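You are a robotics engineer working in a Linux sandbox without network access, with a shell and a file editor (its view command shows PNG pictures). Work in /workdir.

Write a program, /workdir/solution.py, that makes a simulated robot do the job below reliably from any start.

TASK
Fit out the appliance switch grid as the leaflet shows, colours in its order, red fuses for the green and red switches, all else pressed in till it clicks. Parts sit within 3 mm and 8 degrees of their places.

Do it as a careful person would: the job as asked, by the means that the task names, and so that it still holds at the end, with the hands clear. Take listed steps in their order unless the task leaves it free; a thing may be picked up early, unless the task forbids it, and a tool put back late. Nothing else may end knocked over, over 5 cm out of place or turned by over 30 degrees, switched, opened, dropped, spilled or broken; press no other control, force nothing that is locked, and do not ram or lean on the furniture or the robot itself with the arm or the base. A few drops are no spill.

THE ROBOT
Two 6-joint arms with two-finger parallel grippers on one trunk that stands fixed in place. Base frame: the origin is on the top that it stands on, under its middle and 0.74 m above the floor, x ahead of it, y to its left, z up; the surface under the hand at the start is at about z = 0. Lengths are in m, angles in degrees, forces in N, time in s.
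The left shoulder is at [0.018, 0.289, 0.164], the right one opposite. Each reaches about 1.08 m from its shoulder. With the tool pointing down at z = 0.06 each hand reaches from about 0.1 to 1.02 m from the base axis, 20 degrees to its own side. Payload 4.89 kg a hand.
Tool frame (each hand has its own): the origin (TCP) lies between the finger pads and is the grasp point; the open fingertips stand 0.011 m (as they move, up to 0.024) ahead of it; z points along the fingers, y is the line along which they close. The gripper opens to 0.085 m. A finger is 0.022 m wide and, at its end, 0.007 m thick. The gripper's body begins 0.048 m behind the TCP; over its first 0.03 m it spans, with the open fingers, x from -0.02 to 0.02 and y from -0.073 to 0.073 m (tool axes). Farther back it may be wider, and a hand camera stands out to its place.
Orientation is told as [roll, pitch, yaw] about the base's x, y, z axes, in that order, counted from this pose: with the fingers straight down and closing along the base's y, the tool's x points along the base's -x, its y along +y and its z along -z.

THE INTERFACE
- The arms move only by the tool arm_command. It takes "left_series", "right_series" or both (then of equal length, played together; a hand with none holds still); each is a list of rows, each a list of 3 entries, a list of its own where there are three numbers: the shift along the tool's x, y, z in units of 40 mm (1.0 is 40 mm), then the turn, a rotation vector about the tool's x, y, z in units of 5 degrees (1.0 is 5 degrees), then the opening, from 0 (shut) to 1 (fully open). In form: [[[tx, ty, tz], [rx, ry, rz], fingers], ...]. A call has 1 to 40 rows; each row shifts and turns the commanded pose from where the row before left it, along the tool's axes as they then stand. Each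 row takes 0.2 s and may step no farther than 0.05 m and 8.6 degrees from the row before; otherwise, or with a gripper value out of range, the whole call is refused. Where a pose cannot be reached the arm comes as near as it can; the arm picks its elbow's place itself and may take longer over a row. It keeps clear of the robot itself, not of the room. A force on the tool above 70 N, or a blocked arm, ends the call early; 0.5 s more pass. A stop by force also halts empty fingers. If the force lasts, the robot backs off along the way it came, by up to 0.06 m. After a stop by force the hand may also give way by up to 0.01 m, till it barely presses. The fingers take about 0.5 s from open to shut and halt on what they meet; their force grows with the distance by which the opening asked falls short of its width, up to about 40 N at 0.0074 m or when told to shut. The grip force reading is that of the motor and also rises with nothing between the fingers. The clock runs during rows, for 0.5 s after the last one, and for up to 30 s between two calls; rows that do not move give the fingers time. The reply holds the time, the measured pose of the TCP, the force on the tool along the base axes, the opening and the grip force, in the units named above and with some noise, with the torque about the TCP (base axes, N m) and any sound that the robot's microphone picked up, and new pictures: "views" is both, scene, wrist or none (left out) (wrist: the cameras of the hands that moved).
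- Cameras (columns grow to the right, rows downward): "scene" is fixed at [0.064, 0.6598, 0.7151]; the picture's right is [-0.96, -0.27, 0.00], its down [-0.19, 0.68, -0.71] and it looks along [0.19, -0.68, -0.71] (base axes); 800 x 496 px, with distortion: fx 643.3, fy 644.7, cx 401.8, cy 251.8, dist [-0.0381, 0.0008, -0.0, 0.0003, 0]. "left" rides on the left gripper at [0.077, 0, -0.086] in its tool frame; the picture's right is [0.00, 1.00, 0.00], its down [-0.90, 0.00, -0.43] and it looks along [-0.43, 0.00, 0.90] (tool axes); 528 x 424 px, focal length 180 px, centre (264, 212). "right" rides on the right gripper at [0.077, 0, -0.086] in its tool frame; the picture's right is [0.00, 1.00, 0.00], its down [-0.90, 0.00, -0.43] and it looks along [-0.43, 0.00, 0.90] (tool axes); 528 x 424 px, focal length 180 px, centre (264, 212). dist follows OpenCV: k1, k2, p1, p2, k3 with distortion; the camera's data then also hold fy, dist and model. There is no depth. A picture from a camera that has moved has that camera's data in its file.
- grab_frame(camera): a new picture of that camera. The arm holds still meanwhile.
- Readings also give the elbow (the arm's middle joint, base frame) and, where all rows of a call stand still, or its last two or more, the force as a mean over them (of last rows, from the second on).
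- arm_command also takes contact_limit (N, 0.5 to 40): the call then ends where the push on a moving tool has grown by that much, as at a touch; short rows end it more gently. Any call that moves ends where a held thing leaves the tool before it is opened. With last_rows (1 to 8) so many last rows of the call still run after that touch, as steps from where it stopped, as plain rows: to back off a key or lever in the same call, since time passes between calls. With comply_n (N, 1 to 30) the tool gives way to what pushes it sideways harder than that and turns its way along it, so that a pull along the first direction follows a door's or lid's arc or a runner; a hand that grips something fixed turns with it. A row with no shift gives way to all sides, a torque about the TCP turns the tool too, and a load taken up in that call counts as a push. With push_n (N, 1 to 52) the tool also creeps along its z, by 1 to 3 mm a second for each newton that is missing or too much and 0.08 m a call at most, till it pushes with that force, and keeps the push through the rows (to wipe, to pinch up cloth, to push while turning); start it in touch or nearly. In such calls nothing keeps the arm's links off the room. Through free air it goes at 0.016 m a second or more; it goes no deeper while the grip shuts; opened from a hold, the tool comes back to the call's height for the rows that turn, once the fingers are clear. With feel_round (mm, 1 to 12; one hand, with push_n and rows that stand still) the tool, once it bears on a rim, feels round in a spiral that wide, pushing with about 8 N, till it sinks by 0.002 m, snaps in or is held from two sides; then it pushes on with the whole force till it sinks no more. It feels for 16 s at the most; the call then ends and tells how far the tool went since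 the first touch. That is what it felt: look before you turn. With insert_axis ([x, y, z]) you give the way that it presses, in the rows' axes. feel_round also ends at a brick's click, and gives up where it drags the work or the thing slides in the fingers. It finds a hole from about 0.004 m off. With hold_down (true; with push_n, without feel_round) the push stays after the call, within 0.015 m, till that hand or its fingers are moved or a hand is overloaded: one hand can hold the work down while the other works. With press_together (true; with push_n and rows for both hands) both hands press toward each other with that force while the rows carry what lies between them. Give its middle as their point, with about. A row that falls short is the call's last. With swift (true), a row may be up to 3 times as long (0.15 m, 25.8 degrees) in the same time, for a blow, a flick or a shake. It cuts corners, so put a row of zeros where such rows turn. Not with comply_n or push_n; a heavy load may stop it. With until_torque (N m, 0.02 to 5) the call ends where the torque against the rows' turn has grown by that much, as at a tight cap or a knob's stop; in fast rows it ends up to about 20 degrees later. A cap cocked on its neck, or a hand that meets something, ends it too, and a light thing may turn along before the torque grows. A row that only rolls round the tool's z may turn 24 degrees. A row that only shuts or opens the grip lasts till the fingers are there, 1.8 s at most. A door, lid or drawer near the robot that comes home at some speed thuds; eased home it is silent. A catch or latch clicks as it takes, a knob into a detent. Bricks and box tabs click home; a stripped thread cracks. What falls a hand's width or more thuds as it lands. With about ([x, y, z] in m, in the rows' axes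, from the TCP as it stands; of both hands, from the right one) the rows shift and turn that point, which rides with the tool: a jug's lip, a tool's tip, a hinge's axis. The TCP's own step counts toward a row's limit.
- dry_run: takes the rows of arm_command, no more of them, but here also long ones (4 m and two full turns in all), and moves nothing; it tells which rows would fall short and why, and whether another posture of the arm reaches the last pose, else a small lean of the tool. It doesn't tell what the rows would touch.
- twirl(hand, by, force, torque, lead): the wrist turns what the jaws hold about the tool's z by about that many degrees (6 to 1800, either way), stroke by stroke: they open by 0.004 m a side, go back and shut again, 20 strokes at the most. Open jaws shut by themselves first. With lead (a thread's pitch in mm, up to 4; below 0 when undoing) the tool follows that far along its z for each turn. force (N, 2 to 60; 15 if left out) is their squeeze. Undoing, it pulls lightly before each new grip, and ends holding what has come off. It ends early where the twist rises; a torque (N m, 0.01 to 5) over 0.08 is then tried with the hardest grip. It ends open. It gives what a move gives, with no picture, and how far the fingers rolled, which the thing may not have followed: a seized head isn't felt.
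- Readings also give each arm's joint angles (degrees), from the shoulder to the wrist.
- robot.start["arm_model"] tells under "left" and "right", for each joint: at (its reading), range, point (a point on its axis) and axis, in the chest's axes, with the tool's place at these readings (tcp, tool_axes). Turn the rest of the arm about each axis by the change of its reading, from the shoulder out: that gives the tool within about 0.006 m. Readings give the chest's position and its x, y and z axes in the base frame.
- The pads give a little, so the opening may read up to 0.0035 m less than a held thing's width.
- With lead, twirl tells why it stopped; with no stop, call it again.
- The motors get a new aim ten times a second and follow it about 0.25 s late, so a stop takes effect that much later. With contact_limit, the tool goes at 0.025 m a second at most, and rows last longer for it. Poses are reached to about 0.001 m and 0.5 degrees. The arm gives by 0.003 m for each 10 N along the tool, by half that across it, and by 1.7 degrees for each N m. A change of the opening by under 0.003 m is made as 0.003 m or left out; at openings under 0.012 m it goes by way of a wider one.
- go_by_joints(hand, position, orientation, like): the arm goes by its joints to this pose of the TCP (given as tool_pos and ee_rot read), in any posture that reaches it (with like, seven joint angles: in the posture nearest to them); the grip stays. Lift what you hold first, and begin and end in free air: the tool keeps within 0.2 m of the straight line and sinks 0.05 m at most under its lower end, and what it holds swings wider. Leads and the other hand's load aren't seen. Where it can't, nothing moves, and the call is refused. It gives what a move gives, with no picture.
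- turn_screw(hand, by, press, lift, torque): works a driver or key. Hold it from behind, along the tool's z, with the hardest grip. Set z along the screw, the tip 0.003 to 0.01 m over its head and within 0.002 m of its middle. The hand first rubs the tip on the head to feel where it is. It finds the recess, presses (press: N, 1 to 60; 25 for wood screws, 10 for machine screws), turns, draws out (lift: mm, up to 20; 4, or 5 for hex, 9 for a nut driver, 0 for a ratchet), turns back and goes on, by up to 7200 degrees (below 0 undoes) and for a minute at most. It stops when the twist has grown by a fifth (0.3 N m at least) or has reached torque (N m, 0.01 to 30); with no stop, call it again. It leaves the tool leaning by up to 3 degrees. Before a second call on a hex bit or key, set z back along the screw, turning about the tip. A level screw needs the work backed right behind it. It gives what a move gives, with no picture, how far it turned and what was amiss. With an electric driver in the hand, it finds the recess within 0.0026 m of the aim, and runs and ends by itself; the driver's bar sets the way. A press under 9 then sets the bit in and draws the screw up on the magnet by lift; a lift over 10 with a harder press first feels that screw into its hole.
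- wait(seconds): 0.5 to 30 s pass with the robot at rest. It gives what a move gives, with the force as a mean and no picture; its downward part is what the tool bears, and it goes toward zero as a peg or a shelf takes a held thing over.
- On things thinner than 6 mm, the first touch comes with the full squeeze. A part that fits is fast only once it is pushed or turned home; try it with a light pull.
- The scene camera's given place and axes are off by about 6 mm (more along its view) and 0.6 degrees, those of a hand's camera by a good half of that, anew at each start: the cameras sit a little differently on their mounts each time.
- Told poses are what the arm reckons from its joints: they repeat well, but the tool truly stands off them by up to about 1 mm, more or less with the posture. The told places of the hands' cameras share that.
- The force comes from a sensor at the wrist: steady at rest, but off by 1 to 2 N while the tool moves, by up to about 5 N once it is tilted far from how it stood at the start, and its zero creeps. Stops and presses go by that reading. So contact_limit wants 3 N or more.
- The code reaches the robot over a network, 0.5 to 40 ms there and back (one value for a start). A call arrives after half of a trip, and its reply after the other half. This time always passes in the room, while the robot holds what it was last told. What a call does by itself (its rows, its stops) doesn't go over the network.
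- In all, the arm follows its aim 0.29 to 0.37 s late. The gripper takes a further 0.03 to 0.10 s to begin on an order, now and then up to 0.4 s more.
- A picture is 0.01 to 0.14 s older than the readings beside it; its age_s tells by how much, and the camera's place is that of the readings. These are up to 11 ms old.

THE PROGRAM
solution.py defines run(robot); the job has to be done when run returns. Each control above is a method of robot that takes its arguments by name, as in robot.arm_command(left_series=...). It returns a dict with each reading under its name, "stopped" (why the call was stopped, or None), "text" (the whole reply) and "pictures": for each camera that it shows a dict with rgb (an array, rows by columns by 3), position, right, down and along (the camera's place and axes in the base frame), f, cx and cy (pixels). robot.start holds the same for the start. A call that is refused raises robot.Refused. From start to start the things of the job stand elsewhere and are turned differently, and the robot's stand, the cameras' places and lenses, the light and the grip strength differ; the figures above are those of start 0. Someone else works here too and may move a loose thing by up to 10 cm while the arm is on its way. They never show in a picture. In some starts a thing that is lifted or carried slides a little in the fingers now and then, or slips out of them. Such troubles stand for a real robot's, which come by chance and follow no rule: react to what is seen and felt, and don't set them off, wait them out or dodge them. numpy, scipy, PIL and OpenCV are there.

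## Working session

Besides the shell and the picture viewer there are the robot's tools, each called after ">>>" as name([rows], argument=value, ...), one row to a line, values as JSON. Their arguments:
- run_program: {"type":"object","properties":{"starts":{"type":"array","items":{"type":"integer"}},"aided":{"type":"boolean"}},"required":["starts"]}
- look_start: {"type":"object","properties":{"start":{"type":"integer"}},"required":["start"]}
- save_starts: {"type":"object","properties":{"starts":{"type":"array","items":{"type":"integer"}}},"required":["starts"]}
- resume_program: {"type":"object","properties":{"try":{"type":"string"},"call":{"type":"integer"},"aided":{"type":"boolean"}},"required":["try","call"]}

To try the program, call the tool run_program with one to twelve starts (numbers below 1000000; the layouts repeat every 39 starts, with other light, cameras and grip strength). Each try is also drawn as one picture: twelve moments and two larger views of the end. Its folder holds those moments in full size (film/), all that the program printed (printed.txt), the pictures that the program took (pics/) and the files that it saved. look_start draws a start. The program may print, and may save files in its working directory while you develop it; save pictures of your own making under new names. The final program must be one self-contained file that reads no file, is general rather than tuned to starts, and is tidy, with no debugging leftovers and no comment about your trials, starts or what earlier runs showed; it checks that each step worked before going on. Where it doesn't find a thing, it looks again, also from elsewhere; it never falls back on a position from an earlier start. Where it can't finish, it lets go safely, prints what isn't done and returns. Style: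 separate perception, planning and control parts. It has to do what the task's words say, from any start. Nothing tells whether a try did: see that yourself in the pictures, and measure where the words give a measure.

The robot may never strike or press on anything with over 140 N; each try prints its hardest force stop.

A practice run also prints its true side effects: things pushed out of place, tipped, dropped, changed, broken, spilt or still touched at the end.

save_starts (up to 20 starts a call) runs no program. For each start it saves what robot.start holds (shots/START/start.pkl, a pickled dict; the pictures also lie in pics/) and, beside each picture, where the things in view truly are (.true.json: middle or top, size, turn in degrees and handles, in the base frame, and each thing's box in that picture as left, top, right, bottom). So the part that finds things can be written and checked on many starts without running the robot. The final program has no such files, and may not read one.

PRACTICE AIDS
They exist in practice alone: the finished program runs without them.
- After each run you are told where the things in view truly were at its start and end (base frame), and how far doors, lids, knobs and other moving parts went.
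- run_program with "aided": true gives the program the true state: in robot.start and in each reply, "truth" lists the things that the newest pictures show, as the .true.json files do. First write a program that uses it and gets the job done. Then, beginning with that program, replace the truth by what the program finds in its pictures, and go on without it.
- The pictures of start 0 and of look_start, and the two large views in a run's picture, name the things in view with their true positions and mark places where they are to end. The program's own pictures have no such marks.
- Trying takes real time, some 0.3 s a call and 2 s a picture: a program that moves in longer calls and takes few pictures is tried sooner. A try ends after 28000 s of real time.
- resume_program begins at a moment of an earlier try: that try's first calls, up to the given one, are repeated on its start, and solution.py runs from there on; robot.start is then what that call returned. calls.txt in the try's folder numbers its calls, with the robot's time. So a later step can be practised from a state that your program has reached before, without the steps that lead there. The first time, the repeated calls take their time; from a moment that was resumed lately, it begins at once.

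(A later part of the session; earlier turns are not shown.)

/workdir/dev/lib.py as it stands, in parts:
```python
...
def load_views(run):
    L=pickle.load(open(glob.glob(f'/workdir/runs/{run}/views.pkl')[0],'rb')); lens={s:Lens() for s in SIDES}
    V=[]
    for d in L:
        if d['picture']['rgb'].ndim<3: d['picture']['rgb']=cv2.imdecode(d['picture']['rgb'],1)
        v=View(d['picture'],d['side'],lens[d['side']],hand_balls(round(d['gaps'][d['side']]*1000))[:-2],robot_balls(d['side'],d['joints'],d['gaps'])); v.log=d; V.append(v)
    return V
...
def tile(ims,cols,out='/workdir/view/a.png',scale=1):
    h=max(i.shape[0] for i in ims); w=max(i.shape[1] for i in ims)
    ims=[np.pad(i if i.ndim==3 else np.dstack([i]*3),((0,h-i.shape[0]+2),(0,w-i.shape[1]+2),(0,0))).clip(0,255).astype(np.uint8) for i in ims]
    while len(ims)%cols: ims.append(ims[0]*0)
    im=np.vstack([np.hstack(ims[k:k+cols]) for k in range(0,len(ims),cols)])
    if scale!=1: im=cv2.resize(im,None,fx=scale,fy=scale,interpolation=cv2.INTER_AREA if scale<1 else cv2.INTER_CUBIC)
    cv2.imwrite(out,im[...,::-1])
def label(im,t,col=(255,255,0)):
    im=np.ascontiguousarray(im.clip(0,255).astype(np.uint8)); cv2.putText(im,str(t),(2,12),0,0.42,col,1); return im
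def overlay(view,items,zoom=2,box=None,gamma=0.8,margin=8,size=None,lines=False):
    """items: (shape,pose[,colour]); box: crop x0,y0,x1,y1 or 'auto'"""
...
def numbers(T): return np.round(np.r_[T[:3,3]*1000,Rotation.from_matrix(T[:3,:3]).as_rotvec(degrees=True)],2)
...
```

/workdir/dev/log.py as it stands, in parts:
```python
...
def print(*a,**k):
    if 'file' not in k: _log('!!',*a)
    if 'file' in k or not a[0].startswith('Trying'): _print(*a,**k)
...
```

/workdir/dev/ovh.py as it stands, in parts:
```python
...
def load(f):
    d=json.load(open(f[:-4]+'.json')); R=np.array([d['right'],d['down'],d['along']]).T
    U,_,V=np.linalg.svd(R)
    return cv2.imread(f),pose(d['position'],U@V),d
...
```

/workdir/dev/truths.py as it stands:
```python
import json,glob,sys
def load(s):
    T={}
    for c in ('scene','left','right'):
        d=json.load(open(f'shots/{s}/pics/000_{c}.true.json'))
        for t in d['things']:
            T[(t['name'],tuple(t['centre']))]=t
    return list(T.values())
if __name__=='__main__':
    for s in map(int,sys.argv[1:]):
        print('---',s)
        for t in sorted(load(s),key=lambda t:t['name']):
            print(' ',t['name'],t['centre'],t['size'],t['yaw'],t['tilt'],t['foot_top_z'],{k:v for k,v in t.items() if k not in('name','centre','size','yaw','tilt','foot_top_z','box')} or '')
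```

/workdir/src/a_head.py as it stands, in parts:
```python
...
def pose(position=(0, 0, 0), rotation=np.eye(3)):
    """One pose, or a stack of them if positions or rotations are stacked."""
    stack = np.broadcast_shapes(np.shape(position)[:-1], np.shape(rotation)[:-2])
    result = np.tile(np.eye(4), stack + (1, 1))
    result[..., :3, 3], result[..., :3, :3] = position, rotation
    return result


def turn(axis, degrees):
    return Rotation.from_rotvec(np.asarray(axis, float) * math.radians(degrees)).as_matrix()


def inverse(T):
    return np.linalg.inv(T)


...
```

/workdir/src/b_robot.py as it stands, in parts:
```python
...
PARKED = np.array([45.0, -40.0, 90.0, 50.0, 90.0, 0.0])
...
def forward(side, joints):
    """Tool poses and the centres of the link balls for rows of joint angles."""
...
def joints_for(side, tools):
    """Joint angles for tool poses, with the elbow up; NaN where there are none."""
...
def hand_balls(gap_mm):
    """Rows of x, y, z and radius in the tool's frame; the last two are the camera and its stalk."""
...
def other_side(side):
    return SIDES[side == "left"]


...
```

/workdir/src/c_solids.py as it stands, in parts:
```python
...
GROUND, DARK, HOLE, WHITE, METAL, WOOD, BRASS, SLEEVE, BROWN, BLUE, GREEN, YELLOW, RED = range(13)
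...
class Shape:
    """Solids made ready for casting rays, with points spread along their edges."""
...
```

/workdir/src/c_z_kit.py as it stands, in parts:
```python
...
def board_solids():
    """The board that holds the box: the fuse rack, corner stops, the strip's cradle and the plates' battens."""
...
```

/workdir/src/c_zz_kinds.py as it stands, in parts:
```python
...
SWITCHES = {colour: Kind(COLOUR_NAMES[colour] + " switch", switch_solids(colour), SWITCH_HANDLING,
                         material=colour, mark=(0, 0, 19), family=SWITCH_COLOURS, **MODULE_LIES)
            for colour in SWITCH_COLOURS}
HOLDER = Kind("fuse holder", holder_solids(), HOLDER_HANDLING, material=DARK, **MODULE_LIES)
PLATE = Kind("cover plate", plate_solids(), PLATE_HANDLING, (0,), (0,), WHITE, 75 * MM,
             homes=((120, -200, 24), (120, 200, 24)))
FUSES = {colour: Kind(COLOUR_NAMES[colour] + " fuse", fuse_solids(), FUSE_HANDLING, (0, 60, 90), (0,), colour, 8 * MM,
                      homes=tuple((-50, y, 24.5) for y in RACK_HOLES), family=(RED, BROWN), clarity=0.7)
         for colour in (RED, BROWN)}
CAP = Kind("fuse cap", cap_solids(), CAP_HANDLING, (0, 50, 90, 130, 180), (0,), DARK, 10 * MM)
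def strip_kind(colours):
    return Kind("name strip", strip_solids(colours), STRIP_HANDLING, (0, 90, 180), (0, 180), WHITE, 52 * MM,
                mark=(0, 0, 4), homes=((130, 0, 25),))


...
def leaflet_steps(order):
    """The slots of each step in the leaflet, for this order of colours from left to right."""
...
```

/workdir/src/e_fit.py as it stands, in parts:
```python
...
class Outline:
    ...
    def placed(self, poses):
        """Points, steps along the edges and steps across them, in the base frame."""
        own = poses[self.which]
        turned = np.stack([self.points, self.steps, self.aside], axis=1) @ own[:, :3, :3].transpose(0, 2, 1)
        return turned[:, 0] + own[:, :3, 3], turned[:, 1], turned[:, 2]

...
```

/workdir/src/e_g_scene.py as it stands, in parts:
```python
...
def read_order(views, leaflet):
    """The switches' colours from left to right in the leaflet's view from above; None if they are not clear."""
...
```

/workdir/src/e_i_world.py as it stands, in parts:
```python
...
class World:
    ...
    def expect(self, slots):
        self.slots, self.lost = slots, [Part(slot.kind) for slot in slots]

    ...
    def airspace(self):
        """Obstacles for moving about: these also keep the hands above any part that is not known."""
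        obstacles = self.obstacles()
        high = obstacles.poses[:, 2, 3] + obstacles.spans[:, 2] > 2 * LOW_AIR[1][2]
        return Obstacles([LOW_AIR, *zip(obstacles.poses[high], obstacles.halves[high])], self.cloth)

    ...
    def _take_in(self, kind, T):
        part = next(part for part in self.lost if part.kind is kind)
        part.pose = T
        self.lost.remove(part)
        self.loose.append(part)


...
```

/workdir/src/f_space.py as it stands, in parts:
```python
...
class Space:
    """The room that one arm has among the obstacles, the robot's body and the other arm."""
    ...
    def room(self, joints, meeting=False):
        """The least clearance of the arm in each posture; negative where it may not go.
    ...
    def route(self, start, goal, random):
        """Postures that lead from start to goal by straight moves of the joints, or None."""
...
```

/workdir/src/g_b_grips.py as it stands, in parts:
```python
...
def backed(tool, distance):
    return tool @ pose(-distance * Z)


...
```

```bash
cd /workdir; tail -n 62 runs/019_start79/log.txt | cut -c1-200; echo; grep -B4 '!!' runs/019_start93/log.txt | cut -c1-200
```

```text
[233 469s 557r p95] INSERT yellow switch left -48.0 -14.0 46.0 grasp -0.8 0.0 31.2 127.3 -127.3 -0.0
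[237 476s 567r p96]   fit_held yellow switch 0.50 d -0.7 0.3 1.3 0.0 -1.3 0.0
[238 478s 570r p97]   fit_held yellow switch 0.50 d 0.2 0.2 -0.1 0.0 0.2 0.0
[238 478s 570r p97]   board 0.84 d -0.1 0.4 0.3 -0.0 0.0 0.0
[240 482s 578r p97]    text: stopped in row 11 (left hand): touch
[240 482s 578r p97]   feel left -0.2 -0.1 13.2 -0.2 -0.2 -0.2 F 1 -0 0
[242 485s 586r p97]    text: heard: snap
[243 486s 588r p97]   push 45  went 0.1 -0.3 -12.4 0.1 -0.0 0.1 F -1 -2 1 z 78.7 78.7
[245 489s 591r p98]   clicked True
[245 489s 591r p98]   board 0.85 d 0.1 0.3 0.1 -0.0 0.1 -0.2
[245 489s 592r p98]   confirm yellow switch 0.49 d -0.2 -0.0 1.2 0.2 -0.5 -0.3
[245 489s 593r p98] PICK red switch right at 178.2 169.1 18.6 -84.6 4.5 -33.8 w 32.0 open 46.0 merit 36 tilt 19
[250 500s 601r p99]   confirm red switch 0.49 d -0.4 0.3 0.0 -0.0 -0.0 0.3
[252 504s 604r p99]   feel left 0.1 0.5 0.9 -0.3 0.1 0.0 F 0 0 2
[253 505s 605r p99]   shut 31.8 F 0 0 2
[254 508s 608r p100]   fit_held red switch 0.28 d -0.6 -0.3 -0.3 -0.0 0.0 -0.0
[254 508s 608r p100] HANDOVER from right
[256 513s 615r p101]   fit_held red switch 0.35 d 0.4 -0.2 0.7 -0.0 0.1 -0.0
[259 518s 621r p102]   fit_held red switch 0.48 d 0.0 -0.1 -0.0 -0.1 0.5 0.1
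[261 522s 625r p102]   feel left 0.1 -0.5 0.1 -0.0 0.2 -0.2 F 0 -1 -0
[262 524s 627r p102]   shut 30.1 F -2 -2 1
[264 527s 630r p102] INSERT red switch left -48.0 -42.0 46.0 grasp 0.6 0.0 31.1 127.3 127.3 0.0
[268 534s 637r p103]   fit_held red switch 0.48 d 0.1 0.2 0.5 0.0 -0.3 -0.0
[269 536s 640r p104]   fit_held red switch 0.45 d -0.1 0.2 0.1 0.0 0.0 -0.0
[269 536s 640r p104]   board 0.81 d -0.1 -0.1 0.4 -0.0 0.1 0.0
[271 540s 648r p104]    text: stopped in row 14 (left hand): touch
[271 540s 648r p104]   feel left 0.4 -0.5 8.1 0.1 0.3 -0.0 F 0 -1 0
[273 544s 655r p104]    text: heard: snap
[274 545s 657r p104]   push 45  went 0.0 0.1 -7.5 -0.1 0.1 0.1 F -1 2 3 z 77.8 77.9
[276 548s 660r p105]   clicked True
[276 548s 660r p105]   board 0.81 d 0.2 0.2 0.6 0.1 0.1 0.1
[276 548s 660r p105]   confirm red switch 0.40 d -0.2 0.2 0.4 -0.5 -0.6 -0.3
[276 548s 664r p105] PICK blue switch left at 175.1 104.6 13.4 -86.8 -5.0 5.0 w 32.0 open 35.0 merit 28 tilt 3
[279 554s 669r p106]   confirm blue switch 0.58 d -0.2 -0.2 0.0 -0.3 -0.0 -0.0
[281 559s 673r p106]    text: stopped in row 13 (left hand): touch
[281 559s 673r p106]   feel left -0.1 -0.6 4.1 -0.1 -0.6 0.2 F -1 0 1
[282 561s 675r p106] !! Trying again: the fingers did not get the blue switch
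[306 603s 709r p117] update 11 views [ 0.04 -0.03] [0.3  0.23] 2s lost [] new [('blue switch', '175.0 104.4 13.6 -87.0 -5.4 4.5')]
[306 603s 711r p117] PICK blue switch right at 175.0 104.4 13.6 -87.0 -5.4 4.5 w 32.0 open 35.0 merit 28 tilt 3
[309 615s 719r p118]   confirm blue switch 0.46 d 0.1 0.8 -0.0 -0.2 -0.0 -0.1
[311 620s 724r p118]    text: stopped in row 13 (right hand): touch
[311 620s 724r p118]   feel left -0.3 -0.5 3.7 0.2 -0.1 -0.1 F 0 0 2
[312 622s 726r p118] !! Trying again: the fingers did not get the blue switch
[372 726s 817r p147] update 29 views [ 0.1  -0.38] [0.53 0.4 ] 6s lost [] new [('blue switch', '175.1 104.4 13.5 -87.0 -5.1 5.0')]
[372 726s 819r p147] PICK blue switch left at 175.1 104.4 13.5 -87.0 -5.1 5.0 w 32.0 open 35.0 merit 27 tilt 3
[375 743s 831r p148]   confirm blue switch 0.46 d -0.1 -0.3 -0.0 0.0 -0.1 0.1
[377 747s 835r p148]    text: stopped in row 13 (left hand): touch
[377 747s 835r p148]   feel left -0.3 -0.6 4.3 0.0 0.0 -0.1 F 0 0 0
[378 749s 836r p148] !! Trying again: the fingers did not get the blue switch
[438 860s 936r p177] update 29 views [ 0.1  -0.38] [0.53 0.4 ] 5s lost [] new [('blue switch', '175.2 104.5 13.5 7.2 -120.7 -127.2')]
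[438 860s 940r p177] PICK blue switch right at 175.2 104.5 13.5 7.2 -120.7 -127.2 w 32.0 open 58.0 merit 23 tilt 27
[441 879s 952r p178]   confirm blue switch 0.56 d -0.4 0.5 0.0 0.3 -0.0 -0.5
[443 883s 956r p178]   feel left 0.5 0.1 -0.2 -0.2 -0.0 0.2 F -0 0 1
[444 884s 958r p178]   shut 0.0 F -6 -0 15
[446 888s 962r p178] !! Trying again: the fingers did not get the blue switch
[506 999s 1133r p207] update 29 views [ 0.1  -0.38] [0.53 0.4 ] 78s lost ['blue switch'] new []
[552 1104s 1223r p230] !! Trying again: there is no free way
[552 1104s 1227r p230] !! Trying again: there is no free way
[612 1220s 1344r p259] update 29 views [ 0.1  -0.38] [0.53 0.4 ] 26s lost ['blue switch'] new []
[620 1264s 1384r p263] !! Trying again: there is no free way
[620 1264s 1384r p263] !! Stopping: the blue switch could not be fitted
[624 1274s 1392r p263] !! Not fitted: blue switch, fuse holder, fuse holder, fuse holder, fuse holder, cover plate, cover plate, brown fuse, red fuse, brown fuse, red fuse, fuse cap, fuse cap, fuse ca

[108 222s 290r p48]   fit_held blue switch 0.41 d 0.3 -0.8 0.1 -0.2 -0.1 -0.1
[110 226s 294r p48]   feel left 0.4 0.1 -0.0 -0.5 -0.0 -0.1 F 1 1 1
[111 228s 296r p48]   shut 30.0 F 1 0 1
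[113 230s 299r p48] INSERT blue switch left -48.0 42.0 46.0  grasp 0.2 -0.0 30.9 127.3 -127.3 -0.0
[113 230s 301r p48] !! Trying again: there is no free way
--
[181 361s 438r p67]   shut 32.0 F -0 0 -1
[182 363s 441r p68]   fit_held yellow switch 0.35 d -0.4 0.1 0.3 0.0 0.1 -0.0
[182 363s 441r p68] HANDOVER from right
[184 368s 448r p69]   fit_held yellow switch 0.37 d -5.1 -0.3 -1.7 -0.0 32.1 -0.1
[185 369s 449r p69] !! Trying again: the place is out of reach
--
[466 904s 1136r p138]   push 50  went 1.1 0.1 -1.4 0.2 0.0 0.1 F -0 0 1 z 83.4 83.7
[468 906s 1139r p139]   pressed True
[468 906s 1141r p139] PICK brown fuse left at 240.7 -156.6 24.4 0.0 -0.0 179.9 w 6.3 open 20.3 merit 53 tilt 0
[471 912s 1146r p140]   confirm brown fuse 0.11 d -0.7 1.2 -0.0 -0.0 -0.0 -0.0
[471 912s 1146r p140] !! Trying again: the brown fuse is not where it was
[495 950s 1180r p151] update 11 views [ 0.11 -0.29] [ 0.37 -0.03] 1s lost [] new [('brown fuse', '240.7 -156.8 24.4 0.0 0.0 -0.2')]
[495 950s 1182r p151] PICK red fuse left at 240.4 -114.7 24.4 -0.0 0.0 -0.5 w 6.3 open 20.3 merit 53 tilt 0
[500 962s 1192r p152]   confirm red fuse 0.06 d -0.4 1.2 -0.0 0.0 -0.0 0.0
[500 962s 1192r p152] !! Trying again: the red fuse is not where it was
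[524 1001s 1227r p163] update 11 views [ 0.11 -0.24] [0.37 0.02] 1s lost [] new [('red fuse', '240.8 -114.6 24.4 0.0 0.0 179.8')]
[524 1001s 1230r p163] PICK brown fuse left at 241.0 -157.1 24.4 -0.0 0.0 -0.9 w 6.3 open 20.3 merit 53 tilt 0
[529 1013s 1240r p164]   confirm brown fuse 0.10 d -1.5 0.7 -0.0 0.0 -0.0 0.0
[529 1013s 1240r p164] !! Trying again: the brown fuse is not where it was
[553 1052s 1273r p175] update 11 views [ 0.11 -0.29] [ 0.37 -0.03] 1s lost [] new [('brown fuse', '240.8 -156.7 24.4 0.0 0.0 -0.2')]
[553 1052s 1275r p175] PICK red fuse left at 241.1 -114.8 24.4 -0.0 -0.0 179.2 w 6.3 open 20.3 merit 53 tilt 0
[558 1065s 1283r p176]   confirm red fuse 0.12 d -1.2 0.4 -0.0 -0.0 0.0 0.1
[558 1065s 1283r p176] !! Trying again: the red fuse is not where it was
--
[616 1166s 1395r p197]   board 0.77 d 0.2 -0.0 0.7 -0.0 0.2 -0.0
[616 1166s 1395r p197]   confirm red fuse 0.50 d -0.1 0.0 -0.1 0.0 -0.2 -0.0
[616 1166s 1396r p197] PICK brown fuse left at 240.9 -198.8 24.4 -0.0 0.0 -2.3 w 6.3 open 20.3 merit 53 tilt 0
[619 1172s 1401r p198]   confirm brown fuse 0.09 d -0.5 1.2 -0.0 0.0 -0.0 0.0
[619 1172s 1401r p198] !! Trying again: the brown fuse is not where it was
--
[738 1428s 1703r p235]   feel left -0.3 0.4 0.2 0.1 0.1 -0.2 F -0 2 -0
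[739 1429s 1704r p235]   shut 16.0 F -0 2 -1
[740 1431s 1708r p236]   fit_held fuse cap 0.60 d -1.0 0.4 0.9 -0.0 2.1 0.0
[740 1431s 1708r p236] HANDOVER from right
[740 1431s 1708r p236] !! Trying again: the other hand cannot take the fuse cap
--
[814 1561s 1867r p258]   push 28  went -0.4 0.2 -1.8 0.2 -0.1 0.1 F 0 0 1 z 87.0 87.1
[816 1564s 1870r p259]   clicked True
[816 1564s 1870r p259]   board 0.72 d 0.0 -0.1 0.9 0.0 0.2 0.0
[816 1564s 1870r p259]   confirm name strip 0.58 d -0.2 0.0 0.6 0.4 -0.6 0.1
[820 1570s 1875r p259] !! All is fitted.
```

```bash
cd /workdir; cat dev/lib.py dev/t10.py; cat src/d_view.py | head -130
```

```text
import glob,pickle,sys,time,os,json
os.environ.setdefault('OMP_NUM_THREADS','1'); os.environ.setdefault('OPENBLAS_NUM_THREADS','1')
sys.path.insert(0,'/workdir/dev')
for f in sorted(glob.glob('/workdir/src/*.py')): exec(compile(open(f).read(),f,'exec'))
cv2.setNumThreads(1)
np.set_printoptions(suppress=True,linewidth=200,precision=4)
import truths
def robot_balls(side,joints,gaps):
    out=[MAST]
    for s in SIDES:
        T,l=forward(s,joints[s]); out.append(np.c_[l[0],LINK_RADII][:-3 if s==side else None])
        if s!=side: out.append(placed(T[0],hand_balls(round(gaps[s]*1000))))
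    return np.vstack(out)
def load_views(run):
    L=pickle.load(open(glob.glob(f'/workdir/runs/{run}/views.pkl')[0],'rb')); lens={s:Lens() for s in SIDES}
    V=[]
    for d in L:
        if d['picture']['rgb'].ndim<3: d['picture']['rgb']=cv2.imdecode(d['picture']['rgb'],1)
        v=View(d['picture'],d['side'],lens[d['side']],hand_balls(round(d['gaps'][d['side']]*1000))[:-2],robot_balls(d['side'],d['joints'],d['gaps'])); v.log=d; V.append(v)
    return V
def png_views(pattern,mounts=None,gap=85):
    lens={s:Lens() for s in SIDES}; V=[]
    for s,m in (mounts or {}).items(): lens[s].mount=pose(np.array(m[:3])*MM,Rotation.from_rotvec(m[3:],degrees=True).as_matrix())
    for f in sorted(glob.glob(pattern)):
        side=f[:-4].split('_')[-1]
        if side=='scene': continue
        d=json.load(open(f[:-3]+'json')); d['rgb']=cv2.imread(f)[...,::-1].copy()
        v=View(d,side,lens[side],hand_balls(gap)[:-2],MAST); v.name=f.split('/')[-1][:-4]; V.append(v)
    return V
def tile(ims,cols,out='/workdir/view/a.png',scale=1):
    h=max(i.shape[0] for i in ims); w=max(i.shape[1] for i in ims)
    ims=[np.pad(i if i.ndim==3 else np.dstack([i]*3),((0,h-i.shape[0]+2),(0,w-i.shape[1]+2),(0,0))).clip(0,255).astype(np.uint8) for i in ims]
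    while len(ims)%cols: ims.append(ims[0]*0)
    im=np.vstack([np.hstack(ims[k:k+cols]) for k in range(0,len(ims),cols)])
    if scale!=1: im=cv2.resize(im,None,fx=scale,fy=scale,interpolation=cv2.INTER_AREA if scale<1 else cv2.INTER_CUBIC)
    cv2.imwrite(out,im[...,::-1])
def label(im,t,col=(255,255,0)):
    im=np.ascontiguousarray(im.clip(0,255).astype(np.uint8)); cv2.putText(im,str(t),(2,12),0,0.42,col,1); return im
def overlay(view,items,zoom=2,box=None,gamma=0.8,margin=8,size=None,lines=False):
    """items: (shape,pose[,colour]); box: crop x0,y0,x1,y1 or 'auto'"""
    P=[]
    for it in items:
        o=Outline(it[0],view,it[1][None]); p,s,_=o.placed(it[1][None]); ok=view.local(p)[:,2]>0.005
        P.append((view.project(p[ok]),view.project(p[ok]-s[ok]/2),view.project(p[ok]+s[ok]/2),it[2] if len(it)>2 else (0,255,0)))
    if box=='auto':
        q=P[0][0]; q=q[(q[:,0]>0)&(q[:,0]<528)&(q[:,1]>0)&(q[:,1]<424)]
        if not len(q): return np.zeros((10,10,3))
        box=(max(0,int(q[:,0].min())-margin),max(0,int(q[:,1].min())-margin),min(528,int(q[:,0].max())+margin),min(424,int(q[:,1].max())+margin))
    x0,y0,x1,y1=box or (0,0,528,260)
    if size: zoom=max(1,int(size/max(x1-x0,y1-y0))) if size>=2*max(x1-x0,y1-y0) else size/max(x1-x0,y1-y0)
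    im=np.uint8(255*(np.clip(view.rgb*view.lens.gains,0,255)[y0:y1,x0:x1]/255.)**gamma); im=cv2.resize(im,None,fx=zoom,fy=zoom,interpolation=cv2.INTER_CUBIC)
    f=lambda q:tuple(int(v) for v in np.clip(np.round(((q-(x0,y0)+0.5)*zoom-0.5)*16),-1e6,1e6))
    for p,a,b,c in P:
        for q,qa,qb in zip(p,a,b):
            if lines: cv2.line(im,f(qa),f(qb),c,1,cv2.LINE_AA,4)
            else: cv2.circle(im,f(q),10,c,-1,cv2.LINE_AA,4)
    return im
def numbers(T): return np.round(np.r_[T[:3,3]*1000,Rotation.from_matrix(T[:3,:3]).as_rotvec(degrees=True)],2)
def box_truth(s):
    T=truths.load(s%39)
    pl=[t['centre'] for t in T if t['name']=='cover plate']; f=[t['centre'] for t in T if t['name'].endswith(' fuse')]
    if len(pl)==2: return np.array([pl[0][0]-0.12,(pl[0][1]+pl[1][1])/2])
    c=pl[0] if pl else None
    if c: return np.array([c[0]-0.12,c[1]-0.2 if c[1]>0.1 else c[1]+0.2])
    return np.array([f[0][0]+0.05,max(c[1] for c in f)+0.125])
M14={'left':[1.44,3.22,0.53,-0.18,-0.25,0.01],'right':[0.33,-0.45,-1.02,-0.25,0.21,0.12]}
def survey_data(s,run='015'):
    """calibrated views of a survey run, cached"""
    name=f'{run}_start{s}' if os.path.exists(f'/workdir/runs/{run}_start{s}') else glob.glob(f'/workdir/runs/*_start{s}')[-1].split('/')[-1]
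    V=load_views(name); f=f'/workdir/runs/{name}/cache.pkl'
    if not os.path.exists(f):
        B,q=find_board(V[:10]); L,ql=find_leaflet(V[:10],B); balance_white(V[:10],L)
        sh=Shape(box_solids()+board_solids()[:2],5*MM)
        VB=[v for v in V if v.sees(apply(B,np.array([(x,y,.05) for x in(-.05,.05) for y in(-.05,.05)]))).sum()>=3 and np.linalg.norm(v.eye-B[:3,3])<0.45]
        B=calibrate(sh,VB,B); L=levelled(refine(Shape(leaflet_solids(),8*MM),V,L[None],firmness(LEVEL/30*(30,30,1,1,1,30)))[0])
        pickle.dump((B,L,{v.side:(v.lens.mount,v.lens.gains) for v in V}),open(f,'wb'))
    B,L,M=pickle.load(open(f,'rb'))
    for v in V: v.lens.mount,v.lens.gains=M[v.side]; v.layers.clear()
    return V,B,L
SETS=[78,79,92,93,94,98,99,103,104,115]
from lib import *
def make_world(s,fresh=False):
    V,B,L=survey_data(s); f=f'/workdir/dev/world{s}.pkl'
    W=World(B,L,None); order=read_order(V,L); W.expect([x for st in leaflet_steps(order) for x in st])
    if fresh or not os.path.exists(f):
        W.cloth=find_cloth(V); W.update(V[10:],*W.region(),False)
        pickle.dump((W.cloth,[(p.kind.name,p.pose) for p in W.loose]),open(f,'wb'))
    else:
        W.cloth,P=pickle.load(open(f,'rb')); K={p.kind.name:p.kind for p in W.lost}
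        for n,T in P: W._take_in(K[n],T)
    return W,V,order
if __name__=='__main__':
  for s in [int(a) for a in sys.argv[1:] if a.isdigit()]:
    t=time.time(); W,V,order=make_world(s,True); T=truths.load(s%39); txt=''
    for p in W.loose:
        U,k=p.pose,p.kind; e=min(T,key=lambda t:np.linalg.norm(t['centre']-U[:3,3])); d=np.linalg.norm(e['centre']-U[:3,3])*1000; tilt=np.degrees(np.arccos(U[2,2]))
        same=e['name'].split()[-1]==k.name.split()[-1] and e['name'].split()[0]==k.name.split()[0]
        dt=abs(tilt-e.get('tilt',0)); dt=min(dt,180-dt) if 'fuse'==k.name[-4:] or k is PLATE else dt
        if d<25 and not(d<2.5 and same and dt<4): txt+=f' {k.name}(!{d:.0f},{tilt:.0f}/{e.get("tilt")})'
    print(s,order,f'{time.time()-t:.0f}s','lost',[p.kind.name for p in W.lost],txt,flush=True)
# ----------------------------------------------------------------------------
# Perception: pictures
# ----------------------------------------------------------------------------

# Per material, the usual range of: log of the grey level, log of red over green, log of blue over green.
TONES = np.array([ranges for _, ranges in sorted({
    GROUND: ((0, 6), (-9, 9), (-9, 9)),
    DARK: ((0, 4.3), (-0.07, 0.1), (-0.1, 0.1)),
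    HOLE: ((0, 4.0), (-0.15, 0.15), (-0.15, 0.15)),
    WHITE: ((4.95, 6), (-0.04, 0.04), (-0.06, 0.04)),
    METAL: ((4.4, 6), (-0.06, 0.2), (-0.3, 0.08)),
    WOOD: ((0, 6), (0.03, 0.25), (-0.45, -0.08)),
    BRASS: ((0, 6), (0, 0.4), (-1.5, 0)),
    SLEEVE: ((0, 5), (0.25, 2), (-0.9, 0)),
    BROWN: ((0, 4.6), (0.3, 0.72), (-0.9, -0.35)),
    BLUE: ((0, 6), (-1.4, -0.25), (0.2, 0.7)),
    GREEN: ((0, 6), (-0.9, -0.2), (-0.7, -0.12)),
    YELLOW: ((4.2, 6), (0.1, 0.3), (-3, -0.6)),
    RED: ((0, 6), (0.85, 2), (-0.85, 0))}.items())], np.float32)
TONE_SLACK = np.float32([0.45, 0.1, 0.12])


@dataclass
class Lens:
    """What has been learnt about one hand camera."""
    mount: np.ndarray = field(default_factory=lambda: np.eye(4))
    gains: np.ndarray = field(default_factory=lambda: np.ones(3))


def sample(image, pixels):
    """Bilinear values of an image at pixel positions of any shape; zero outside."""
    flat = np.float32(pixels.reshape(-1, 2))
    padded = np.concatenate([flat, np.zeros((1024 - len(flat) % 1024, 2), np.float32)]).reshape(-1, 1024, 2)
    values = cv2.remap(image, padded, None, cv2.INTER_LINEAR, borderMode=cv2.BORDER_CONSTANT)
    return values.reshape(-1, *image.shape[2:])[:len(flat)].reshape(pixels.shape[:-1] + image.shape[2:])


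def blurred(image, sigma):
    return cv2.GaussianBlur(image, (0, 0), sigma)


def likeness(colours, materials):
    """From 0 to 1, how well white-balanced colours go with these materials."""
    red, green, blue = np.moveaxis(np.log(colours + 8), -1, 0)
    tones = np.stack([(red + green + blue) / 3, red - green, blue - green], axis=-1)
    excess = (tones - np.clip(tones, TONES[materials, :, 0], TONES[materials, :, 1])) / TONE_SLACK
    return 1 / (1 + dot(excess, excess))


class View:
    def __init__(self, picture, side, lens, hand, robot):
        """hand: balls of the camera's own hand, in the tool's frame; robot: all other balls."""
        axes = np.column_stack([picture[key] for key in ("right", "down", "along")])
        self.told = pose(picture["position"], Rotation.from_matrix(axes).as_matrix())
        self.tool = self.told @ inverse(CAMERA_MOUNT)
        self.rgb, self.side, self.lens = picture["rgb"], side, lens
        self.focal, self.centre = picture["f"], np.float32([picture["cx"], picture["cy"]]) - 0.5
        self.balls = np.vstack([placed(self.tool, hand), robot])
        self.layers = {}

    @property
    def pose(self):
        return self.told @ self.lens.mount

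    @property
    def eye(self):
        return self.pose[:3, 3]

    def local(self, points):
        camera = self.pose
        return (points - camera[:3, 3]) @ camera[:3, :3]

    def pixels(self, local):
        return local[..., :2] / np.maximum(local[..., 2:], 1e-4) * self.focal + self.centre

    def project(self, points):
        return self.pixels(self.local(points))

    def sees(self, points):
        return sample(self.clear, self.project(points)) > 0.99

    def colours(self, points):
        return sample(self.layer(colour_layer), self.project(points))

    def bared(self):
        """The same view with nothing masked, for looking at what fingers hold."""
        twin = copy.copy(self)
        twin.balls, twin.layers = self.balls[:0], {}
        return twin

    def layer(self, make, *settings):
        """An image made from this view, kept for further use."""
        if (make, settings) not in self.layers:
            self.layers[make, settings] = make(self, *settings)
        return self.layers[make, settings]

    @property
    def clear(self):
        return self.layer(clear_layer)


def clear_layer(view):
    """1 where the robot does not hide the scene."""
    height, width = view.rgb.shape[:2]
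    flat = (np.mgrid[0.5:width:2, 0.5:height:2].T - view.centre) / view.focal
    rays = np.float32(unit(np.dstack([flat, np.ones(flat.shape[:2])])))
    centres, radii = view.local(view.balls[:, :3]), view.balls[:, 3]
    ahead = (centres[:, 2] > -radii / 2) & (np.linalg.norm(centres, axis=1) > radii)
    cones = centres[ahead] / np.sqrt(dot(centres, centres)[ahead] - radii[ahead] ** 2)[:, None]
    shown = np.float32([(row @ np.float32(cones.T)).max(axis=-1, initial=0) < 1 for row in rays])
    mask = cv2.resize(shown, (width, height), interpolation=cv2.INTER_NEAREST)
    return cv2.erode(mask, np.ones((5, 5)), borderType=cv2.BORDER_CONSTANT, borderValue=0)


def colour_layer(view):
    return blurred(np.float32(view.rgb * view.lens.gains), 0.6)


def edge_layer(view, blur):
    """Edges of any contrast at about unit strength, as the cosine and sine of twice their direction."""
    if blur:
        return blurred(view.layer(edge_layer, 0), blur) * math.hypot(1, 1.3 * blur)
    colour = view.layer(colour_layer)
    level = blurred(colour.mean(axis=2), 1.5)[..., None] + 25
    across, down = (cv2.Scharr(colour, -1, *order, scale=1 / 32) / level for order in ((1, 0), (0, 1)))
    energy = (across ** 2 + down ** 2).mean(axis=2)
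    floor = 0.012 ** 2 + 4 * np.median(energy)
    directions = np.dstack([(down ** 2 - across ** 2).mean(axis=2), -2 * (across * down).mean(axis=2)])
    return np.float32(directions * (view.clear / (cv2.dilate(energy, np.ones((3, 3))) + floor))[..., None])
```

```bash
cd /workdir; cat src/e_fit.py
```

```text
# ----------------------------------------------------------------------------
# Perception: fitting shapes to the edges in several views
# ----------------------------------------------------------------------------

CHANCE = 0.2
PROFILE = np.arange(-7.0, 8.0)
FREE = np.array([10 * MM] * 3 + [20.0] * 3)
LEVEL = np.array([10 * MM, 10 * MM, 0.3 * MM, 0.2, 0.2, 20.0])


class Outline:
    """The edge points of a shape that one view would show, for each of a stack of poses."""

    def __init__(self, shape, view, poses, cover=None):
        """cover: a shape, in the base frame, that may stand in the way."""
        self.view = view
        eyes = apply(inverse(poses), view.eye[None])[:, 0]
        facing = (eyes @ shape.planes[:, :3].T + shape.planes[:, 3] > 0)[:, shape.faces]
        which, index = np.nonzero(np.where(shape.smooth, facing[..., 0] != facing[..., 1], facing.any(axis=-1)))
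        points, steps, origins = shape.points[index], shape.steps[index], eyes[which]
        rays = points - origins
        ranges = np.linalg.norm(rays, axis=1)
        aside = np.cross(rays, steps)
        lengths = np.linalg.norm(aside, axis=1) / ranges ** 2 * view.focal
        aside = unit(aside) * (0.6 * ranges / view.focal)[:, None]
        sides = np.column_stack([shape.cast(origins, rays + sign * aside)[1] for sign in (-1, 1)])
        keep = shape.surfaces[sides[:, 0]] != shape.surfaces[sides[:, 1]]
        keep[keep] = (1 - shape.cast(origins[keep], rays[keep])[0]) * ranges[keep] < 0.4 * MM
        self.which, self.points, self.steps, self.aside = which[keep], points[keep], steps[keep], aside[keep]
        self.materials = shape.materials[sides[keep]]
        self.weights = lengths[keep] * np.where(self.materials[:, 0] == self.materials[:, 1], 0.5, 1.0)
        self.sums = csr_matrix((np.ones(keep.sum(), np.float32), (self.which, np.arange(keep.sum()))),
                               shape=(len(poses), keep.sum()))
        if cover is not None:
            rays = self.placed(poses)[0] - view.eye
            self.weights *= (1 - cover.cast(view.eye[None], rays)[0]) * ranges[keep] < 1.5 * MM

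    def placed(self, poses):
        """Points, steps along the edges and steps across them, in the base frame."""
        own = poses[self.which]
        turned = np.stack([self.points, self.steps, self.aside], axis=1) @ own[:, :3, :3].transpose(0, 2, 1)
        return turned[:, 0] + own[:, :3, 3], turned[:, 1], turned[:, 2]

    def totals(self, values):
        """Sums of per-point values for each pose."""
        return (self.sums @ values.reshape(len(values), math.prod(values.shape[1:]))).reshape(-1, *values.shape[1:])


def edge_response(view, points, steps, blur):
    """How strongly the view shows edges at these points, running along these steps (camera's frame)."""
    pixels = view.pixels(points)
    dx, dy = (steps[..., axis] * points[..., 2] - steps[..., 2] * points[..., axis] for axis in (0, 1))
    edges = sample(view.layer(edge_layer, blur), pixels)
    return (edges[..., 0] * (dx * dx - dy * dy) + edges[..., 1] * 2 * dx * dy) / (dx * dx + dy * dy + 1e-20)


def sweep(shape, views, rotations, places, blur):
    """The length of edge, in pixels and beyond chance, that is found for each rotation at each of its places."""
    places = np.broadcast_to(places, (len(rotations), *places.shape[-2:]))
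    poses, scores = pose(places.mean(axis=1), rotations), np.zeros(places.shape[:2])
    for view in views:
        outline = Outline(shape, view, poses)
        points, steps, _ = outline.placed(poses)
        points, steps = np.float32(view.local(points)), np.float32(steps @ view.pose[:3, :3])
        offsets = np.float32((places - poses[:, None, :3, 3]) @ view.pose[:3, :3])
        batch = 1 + 60000 // (len(points) + 1)
        for some in (slice(first, first + batch) for first in range(0, places.shape[1], batch)):
            response = edge_response(view, points[:, None] + offsets[outline.which, some], steps[:, None], blur)
            scores[:, some] += outline.totals((np.clip(response, 0, 1) - CHANCE) * outline.weights[:, None])
    return scores


def edge_offsets(outline, poses, reach):
    """How each edge point would have to move to lie on the picture's nearest good edge.

    Returns the points, the way across the edge in pixels per metre, the offsets in pixels and their weights."""
    view = outline.view
    points, _, aside = outline.placed(poses)
    pixels = view.project(points)
    way = view.project(points + aside) - pixels
    spots = pixels[:, None] + PROFILE[:, None] * unit(way)[:, None]
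    colours = sample(view.layer(colour_layer), spots)
    slopes = np.linalg.norm(colours[:, 2:] - colours[:, :-2], axis=-1)
    before, here, after = slopes[:, :-2], slopes[:, 1:-1], slopes[:, 2:]
    contrast = (here / (colours[:, 2:-2].sum(axis=-1) + 75)) ** 2
    offsets = PROFILE[2:-2] + 0.5 * (before - after) / np.minimum(before - 2 * here + after, -1e-6)
    clear = sample(view.clear, spots[:, 2:-2]) > 0.99
    merit = (here >= before) * (here > after) * clear * contrast / (contrast + 0.04 ** 2)
    merit = merit * np.exp(-0.5 * (offsets / reach) ** 2)
    rows, best = np.arange(len(points)), merit.argmax(axis=1)
    scale = np.linalg.norm(way, axis=1) / dot(aside, aside)
    return points, aside * scale[:, None], offsets[rows, best].clip(-6, 6), merit[rows, best] * outline.weights


def nudged(poses, steps):
    """Poses shifted and turned about their origins by rows of six numbers (metres and radians)."""
    result = shifted(poses, steps[..., :3])
    result[..., :3, :3] = Rotation.from_rotvec(steps[..., 3:]).as_matrix() @ poses[..., :3, :3]
    return result


def pose_errors(poses, expected):
    spins = Rotation.from_matrix(poses[..., :3, :3] @ np.swapaxes(expected[..., :3, :3], -1, -2)).as_rotvec()
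    return np.concatenate([poses[..., :3, 3] - expected[..., :3, 3], spins], axis=-1)


def firmness(freedom, axes=np.eye(3)):
    """Turns how far a pose may be off, along and about these axes, into weights that hold it."""
    frame = np.kron(np.eye(2), axes)
    return frame @ np.diag(np.append(freedom[:3], np.radians(freedom[3:])) ** -2.0) @ frame.T


def refine(shape, views, poses, hold, reaches=(3, 2, 1.4, 1, 0.8), cover=None, expected=None):
    """Draws a stack of poses onto the edges in the views, against weights that hold them where expected."""
    expected = poses if expected is None else expected
    for stage, reach in enumerate(reaches):
        if stage % 2 == 0:
            outlines = [Outline(shape, view, poses, cover) for view in views]
        for _ in range(2):
            normal, right = hold + np.zeros((len(poses), 6, 6)), -pose_errors(poses, expected) @ hold
            for outline in outlines:
                points, way, offsets, weights = edge_offsets(outline, poses, reach)
                rows = np.hstack([way, np.cross(points - poses[outline.which, :3, 3], way)])
                weighted = rows * (weights / 10)[:, None]
                normal += outline.totals(weighted[:, :, None] * rows[:, None])
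                right += outline.totals(weighted * offsets[:, None])
            poses = nudged(poses, np.linalg.solve(normal, right[..., None])[..., 0])
    return poses


def support(shape, views, poses, cover=None, blur=0, toned=True):
    """For each pose: the length of edge that the views bear out, and the length that they should."""
    found, due = np.zeros((2, len(poses)))
    for view in views:
        outline = Outline(shape, view, poses, cover)
        points, steps, aside = outline.placed(poses)
        weights = outline.weights * view.sees(points)
        response = edge_response(view, view.local(points), steps @ view.pose[:3, :3], blur)
        beside = points[:, None] + np.array([[-2.2], [2.2]]) * aside[:, None]
        colours = view.colours(beside)
        contrast = np.linalg.norm(colours[:, 0] - colours[:, 1], axis=1) / (colours.mean(axis=(1, 2)) + 20)
        needed = np.where(outline.materials[:, 0] == outline.materials[:, 1], 0.04, 0.2)
        tone = np.sqrt(likeness(colours, outline.materials).prod(axis=1)) * np.minimum(contrast / needed, 1)
        if cover is not None:
            behind = cover.surfaces[cover.cast(view.eye[None], beside.reshape(-1, 3) - view.eye)[1]]
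            weights *= np.where(behind[::2] == behind[1::2], 1, 0.2)
        found += outline.totals(weights * tone ** toned * np.clip(1.4 * response, 0, 1))
        due += outline.totals(weights)
    return found, due


def calibrate(shape, views, start):
    """Fits a level shape together with how the cameras truly sit on the hands. Returns its pose."""
    lenses = {view.side: view.lens for view in views}
    slots = {side: 6 + 6 * index + np.arange(6) for index, side in enumerate(lenses)}
    holds = [firmness(LEVEL)] + [firmness(np.array([3 * MM] * 3 + [0.5] * 3))] * len(lenses)
    wobble = firmness(np.array([0.4 * MM] * 3 + [0.1] * 3))
    T = start
    outlines = [Outline(shape, view, T[None]) for view in views]
    shifts = grid(*[np.arange(-15, 16, 1.5) * MM] * 2, [0.0]).reshape(-1, 3)
    for reach in (None, 2.5, 2, 2, 1.5, 1.5, 1, 1, 1, 0.8, 0.8):
        errors = [pose_errors(T, start)] + [pose_errors(lens.mount, np.eye(4)) for lens in lenses.values()]
        normal = block_diag(*holds)
        right = -normal @ np.concatenate(errors)
        for view, outline in zip(views, outlines):
            points, way, offsets, weights = edge_offsets(outline, T[None], reach or 5)
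            if reach is None:
                offsets = way @ shifts[sweep(shape, [view], [T[:3, :3]], T[:3, 3] + shifts, 1.0).argmax()]
            rows = np.zeros((len(points), len(right)))
            rows[:, :6] = np.hstack([way, np.cross(points - T[:3, 3], way)])
            own = -np.hstack([way @ view.told[:3, :3], np.cross(points - view.eye, way) @ view.told[:3, :3]])
            rows[:, slots[view.side]] = own
            # Each picture's own small error of place limits how much it can tell.
            weighted = rows * (weights / 10)[:, None]
            shared = np.linalg.solve(wobble + own.T @ weighted[:, slots[view.side]], own.T @ weighted)
            weighted -= weighted[:, slots[view.side]] @ shared
            normal += weighted.T @ rows
            right += weighted.T @ offsets
        step = np.linalg.solve(normal, right)
        T = nudged(T, step[:6])
        for side, lens in lenses.items():
            lens.mount = nudged(lens.mount, step[slots[side]])
    return T
```

```bash
cd /workdir; cat > dev/rv.py <<'E'
from lib import *
def load_run(run):
    V=load_views(run); D=pickle.load(open(glob.glob(f'/workdir/runs/{run}/events.pkl')[0],'rb'))
    for v in V: v.lens.mount,v.lens.gains=D['lenses'][v.side]
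    return V,D
def kinds(order=(BLUE,GREEN,YELLOW,RED)):
    return {k.name:k for k in [*SWITCHES.values(),HOLDER,PLATE,*FUSES.values(),CAP,strip_kind(order)]}
def world_of(V,D,which=0):
    e=[e for e in D['events'] if e[0]=='update'][which]; info=e[6]
    W=World(info['board'],info['leaflet'],D['cloth']); order=read_order(V[:60],W.leaflet) or (BLUE,GREEN,YELLOW,RED)
    W.expect([x for st in leaflet_steps(order) for x in st]); K={p.kind.name:p.kind for p in W.lost}
    for n,T in e[5]: W._take_in(K[n],T)
    for s,d in zip(W.slots,info['done']): s.done=d
    return W,K
def show(V,D,pics,K=None,size=260,cols=4,margin=14,both=True):
    K=K or kinds(); ims=[]
    for e in D['events']:
        if e[0] in('held','confirm') and e[2][0] in pics:
            v=V[e[2][0]]; k=K[e[1]]
            a=overlay(v,[(k.shape,e[5]),(k.shape,e[3],(255,0,255))][:1+both],box='auto',size=size,margin=margin)
            ims.append(label(a,f'{e[2][0]} {e[0]} {e[6]:.2f}'))
    tile(ims,cols)
if __name__=='__main__':
    V,D=load_run(sys.argv[1]); show(V,D,[int(a) for a in sys.argv[2:]])
E
cd dev; python - <<'E'
from rv import *
V,D=load_run('019_start93')
show(V,D,[68,69,140,152,198,236],size=330,cols=3)
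E
```

```text
(no output)
```

View /workdir/view/a.png

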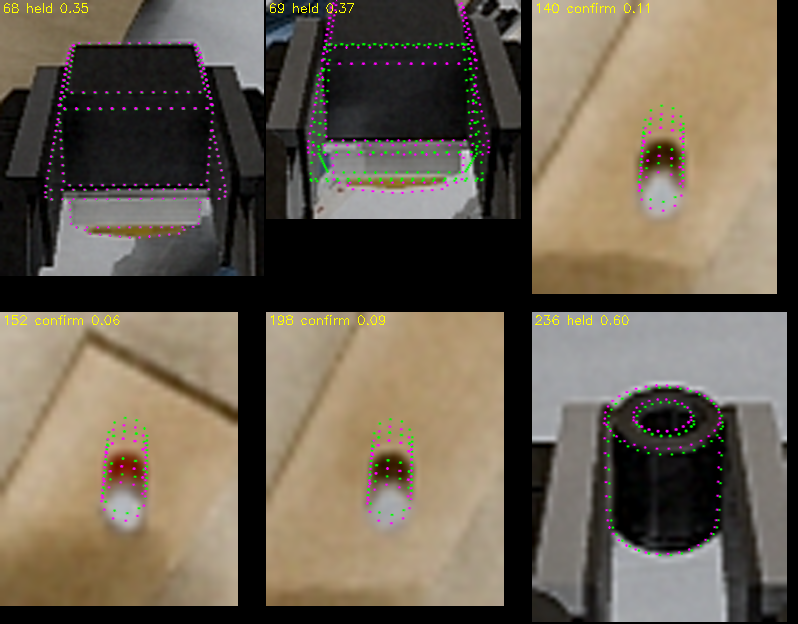

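```bash
cd /workdir/dev; python - <<'E'
from rv import *
for run,pic,giver,w in (('019_start92',91,'left',32),('019_start93',48,'right',32)):
    V,D=load_run(run); W,K=world_of(V,D)
    d=V[pic].log; taker=other_side(giver)
    gj=joints_for(giver,backed(forward(giver,d['joints'][giver])[0][0],0.05))[0]; tj=joints_for(taker,backed(forward(taker,d['joints'][taker])[0][0],-0.05))[0]
    print(run,gj.round(),tj.round(),forward(giver,gj)[0][0][:3,3],forward(taker,tj)[0][0][:3,3])
    tb=np.vstack([placed(pose((0,0,0.034),turn(X,180)),HOLDER.balls),hand_balls(30)])
    S=Space(giver,hand_balls(44),W.airspace(),tj,tb); S2=Space(taker,tb,W.airspace(),gj,hand_balls(44))
    print(S.room([gj,PARKED]),S2.room([tj,PARKED]))
    for k in range(2):
        t=time.time(); print(S.route(gj,PARKED,np.random.default_rng(k)),time.time()-t)
        t=time.time(); print(S2.route(tj,PARKED,np.random.default_rng(k)),time.time()-t)
V,D=load_run('019_start79'); W,K=world_of(V,D)
e=[e for e in D['events'] if e[0]=='confirm' and e[2][0] in(106,178)]
tile([overlay(V[x[2][0]],[(K[x[1]].shape,x[5]),(Shape(board_solids()[:1]),W.board,(255,0,255))],box='auto',size=420,margin=60) for x in e],2)
print(numbers(W.board),[numbers(inverse(W.board)@x[5]) for x in e])
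E
```

```text
019_start92 [ -6.  28. 105.  50.  61.  15.] [ 48.  19.  93. 111.  78.  12.] [0.373  0.2001 0.1453] [0.3168 0.1499 0.181 ]
[0.028 0.028] [0.028 0.028]
None 2.1848480701446533
[[ 45. -40.  90.  50.  90.   0.]] 0.026859760284423828
None 2.0715832710266113
[[ 45. -40.  90.  50.  90.   0.]] 0.02566242218017578
019_start93 [ -2.  15. 107.  65.  54.  19.] [ 51.   8. 118. 151.  95.   8.] [ 0.3985 -0.1546  0.1753] [ 0.3331 -0.0944  0.1823]
[0.028 0.028] [0.028 0.028]
[[ 13.1826 -25.1772  93.0269  63.6024  81.7115  12.0304]
 [ 45.     -40.      90.      50.      90.       0.    ]] 0.15105342864990234
[[ 45. -40.  90.  50.  90.   0.]] 0.025008440017700195
[[  4.5359  -3.5561  88.1088  51.1251  66.8629  16.7382]
 [ 45.     -40.      90.      50.      90.       0.    ]] 0.16364550590515137
[[ 45. -40.  90.  50.  90.   0.]] 0.02799534797668457
[290.54  10.29   0.     0.     0.     0.02] [array([-115.57,   94.19,   13.4 ,  -87.03,   -5.02,    4.91]), array([-115.8 ,   94.74,   13.46,    6.72, -120.73, -127.83])]
```

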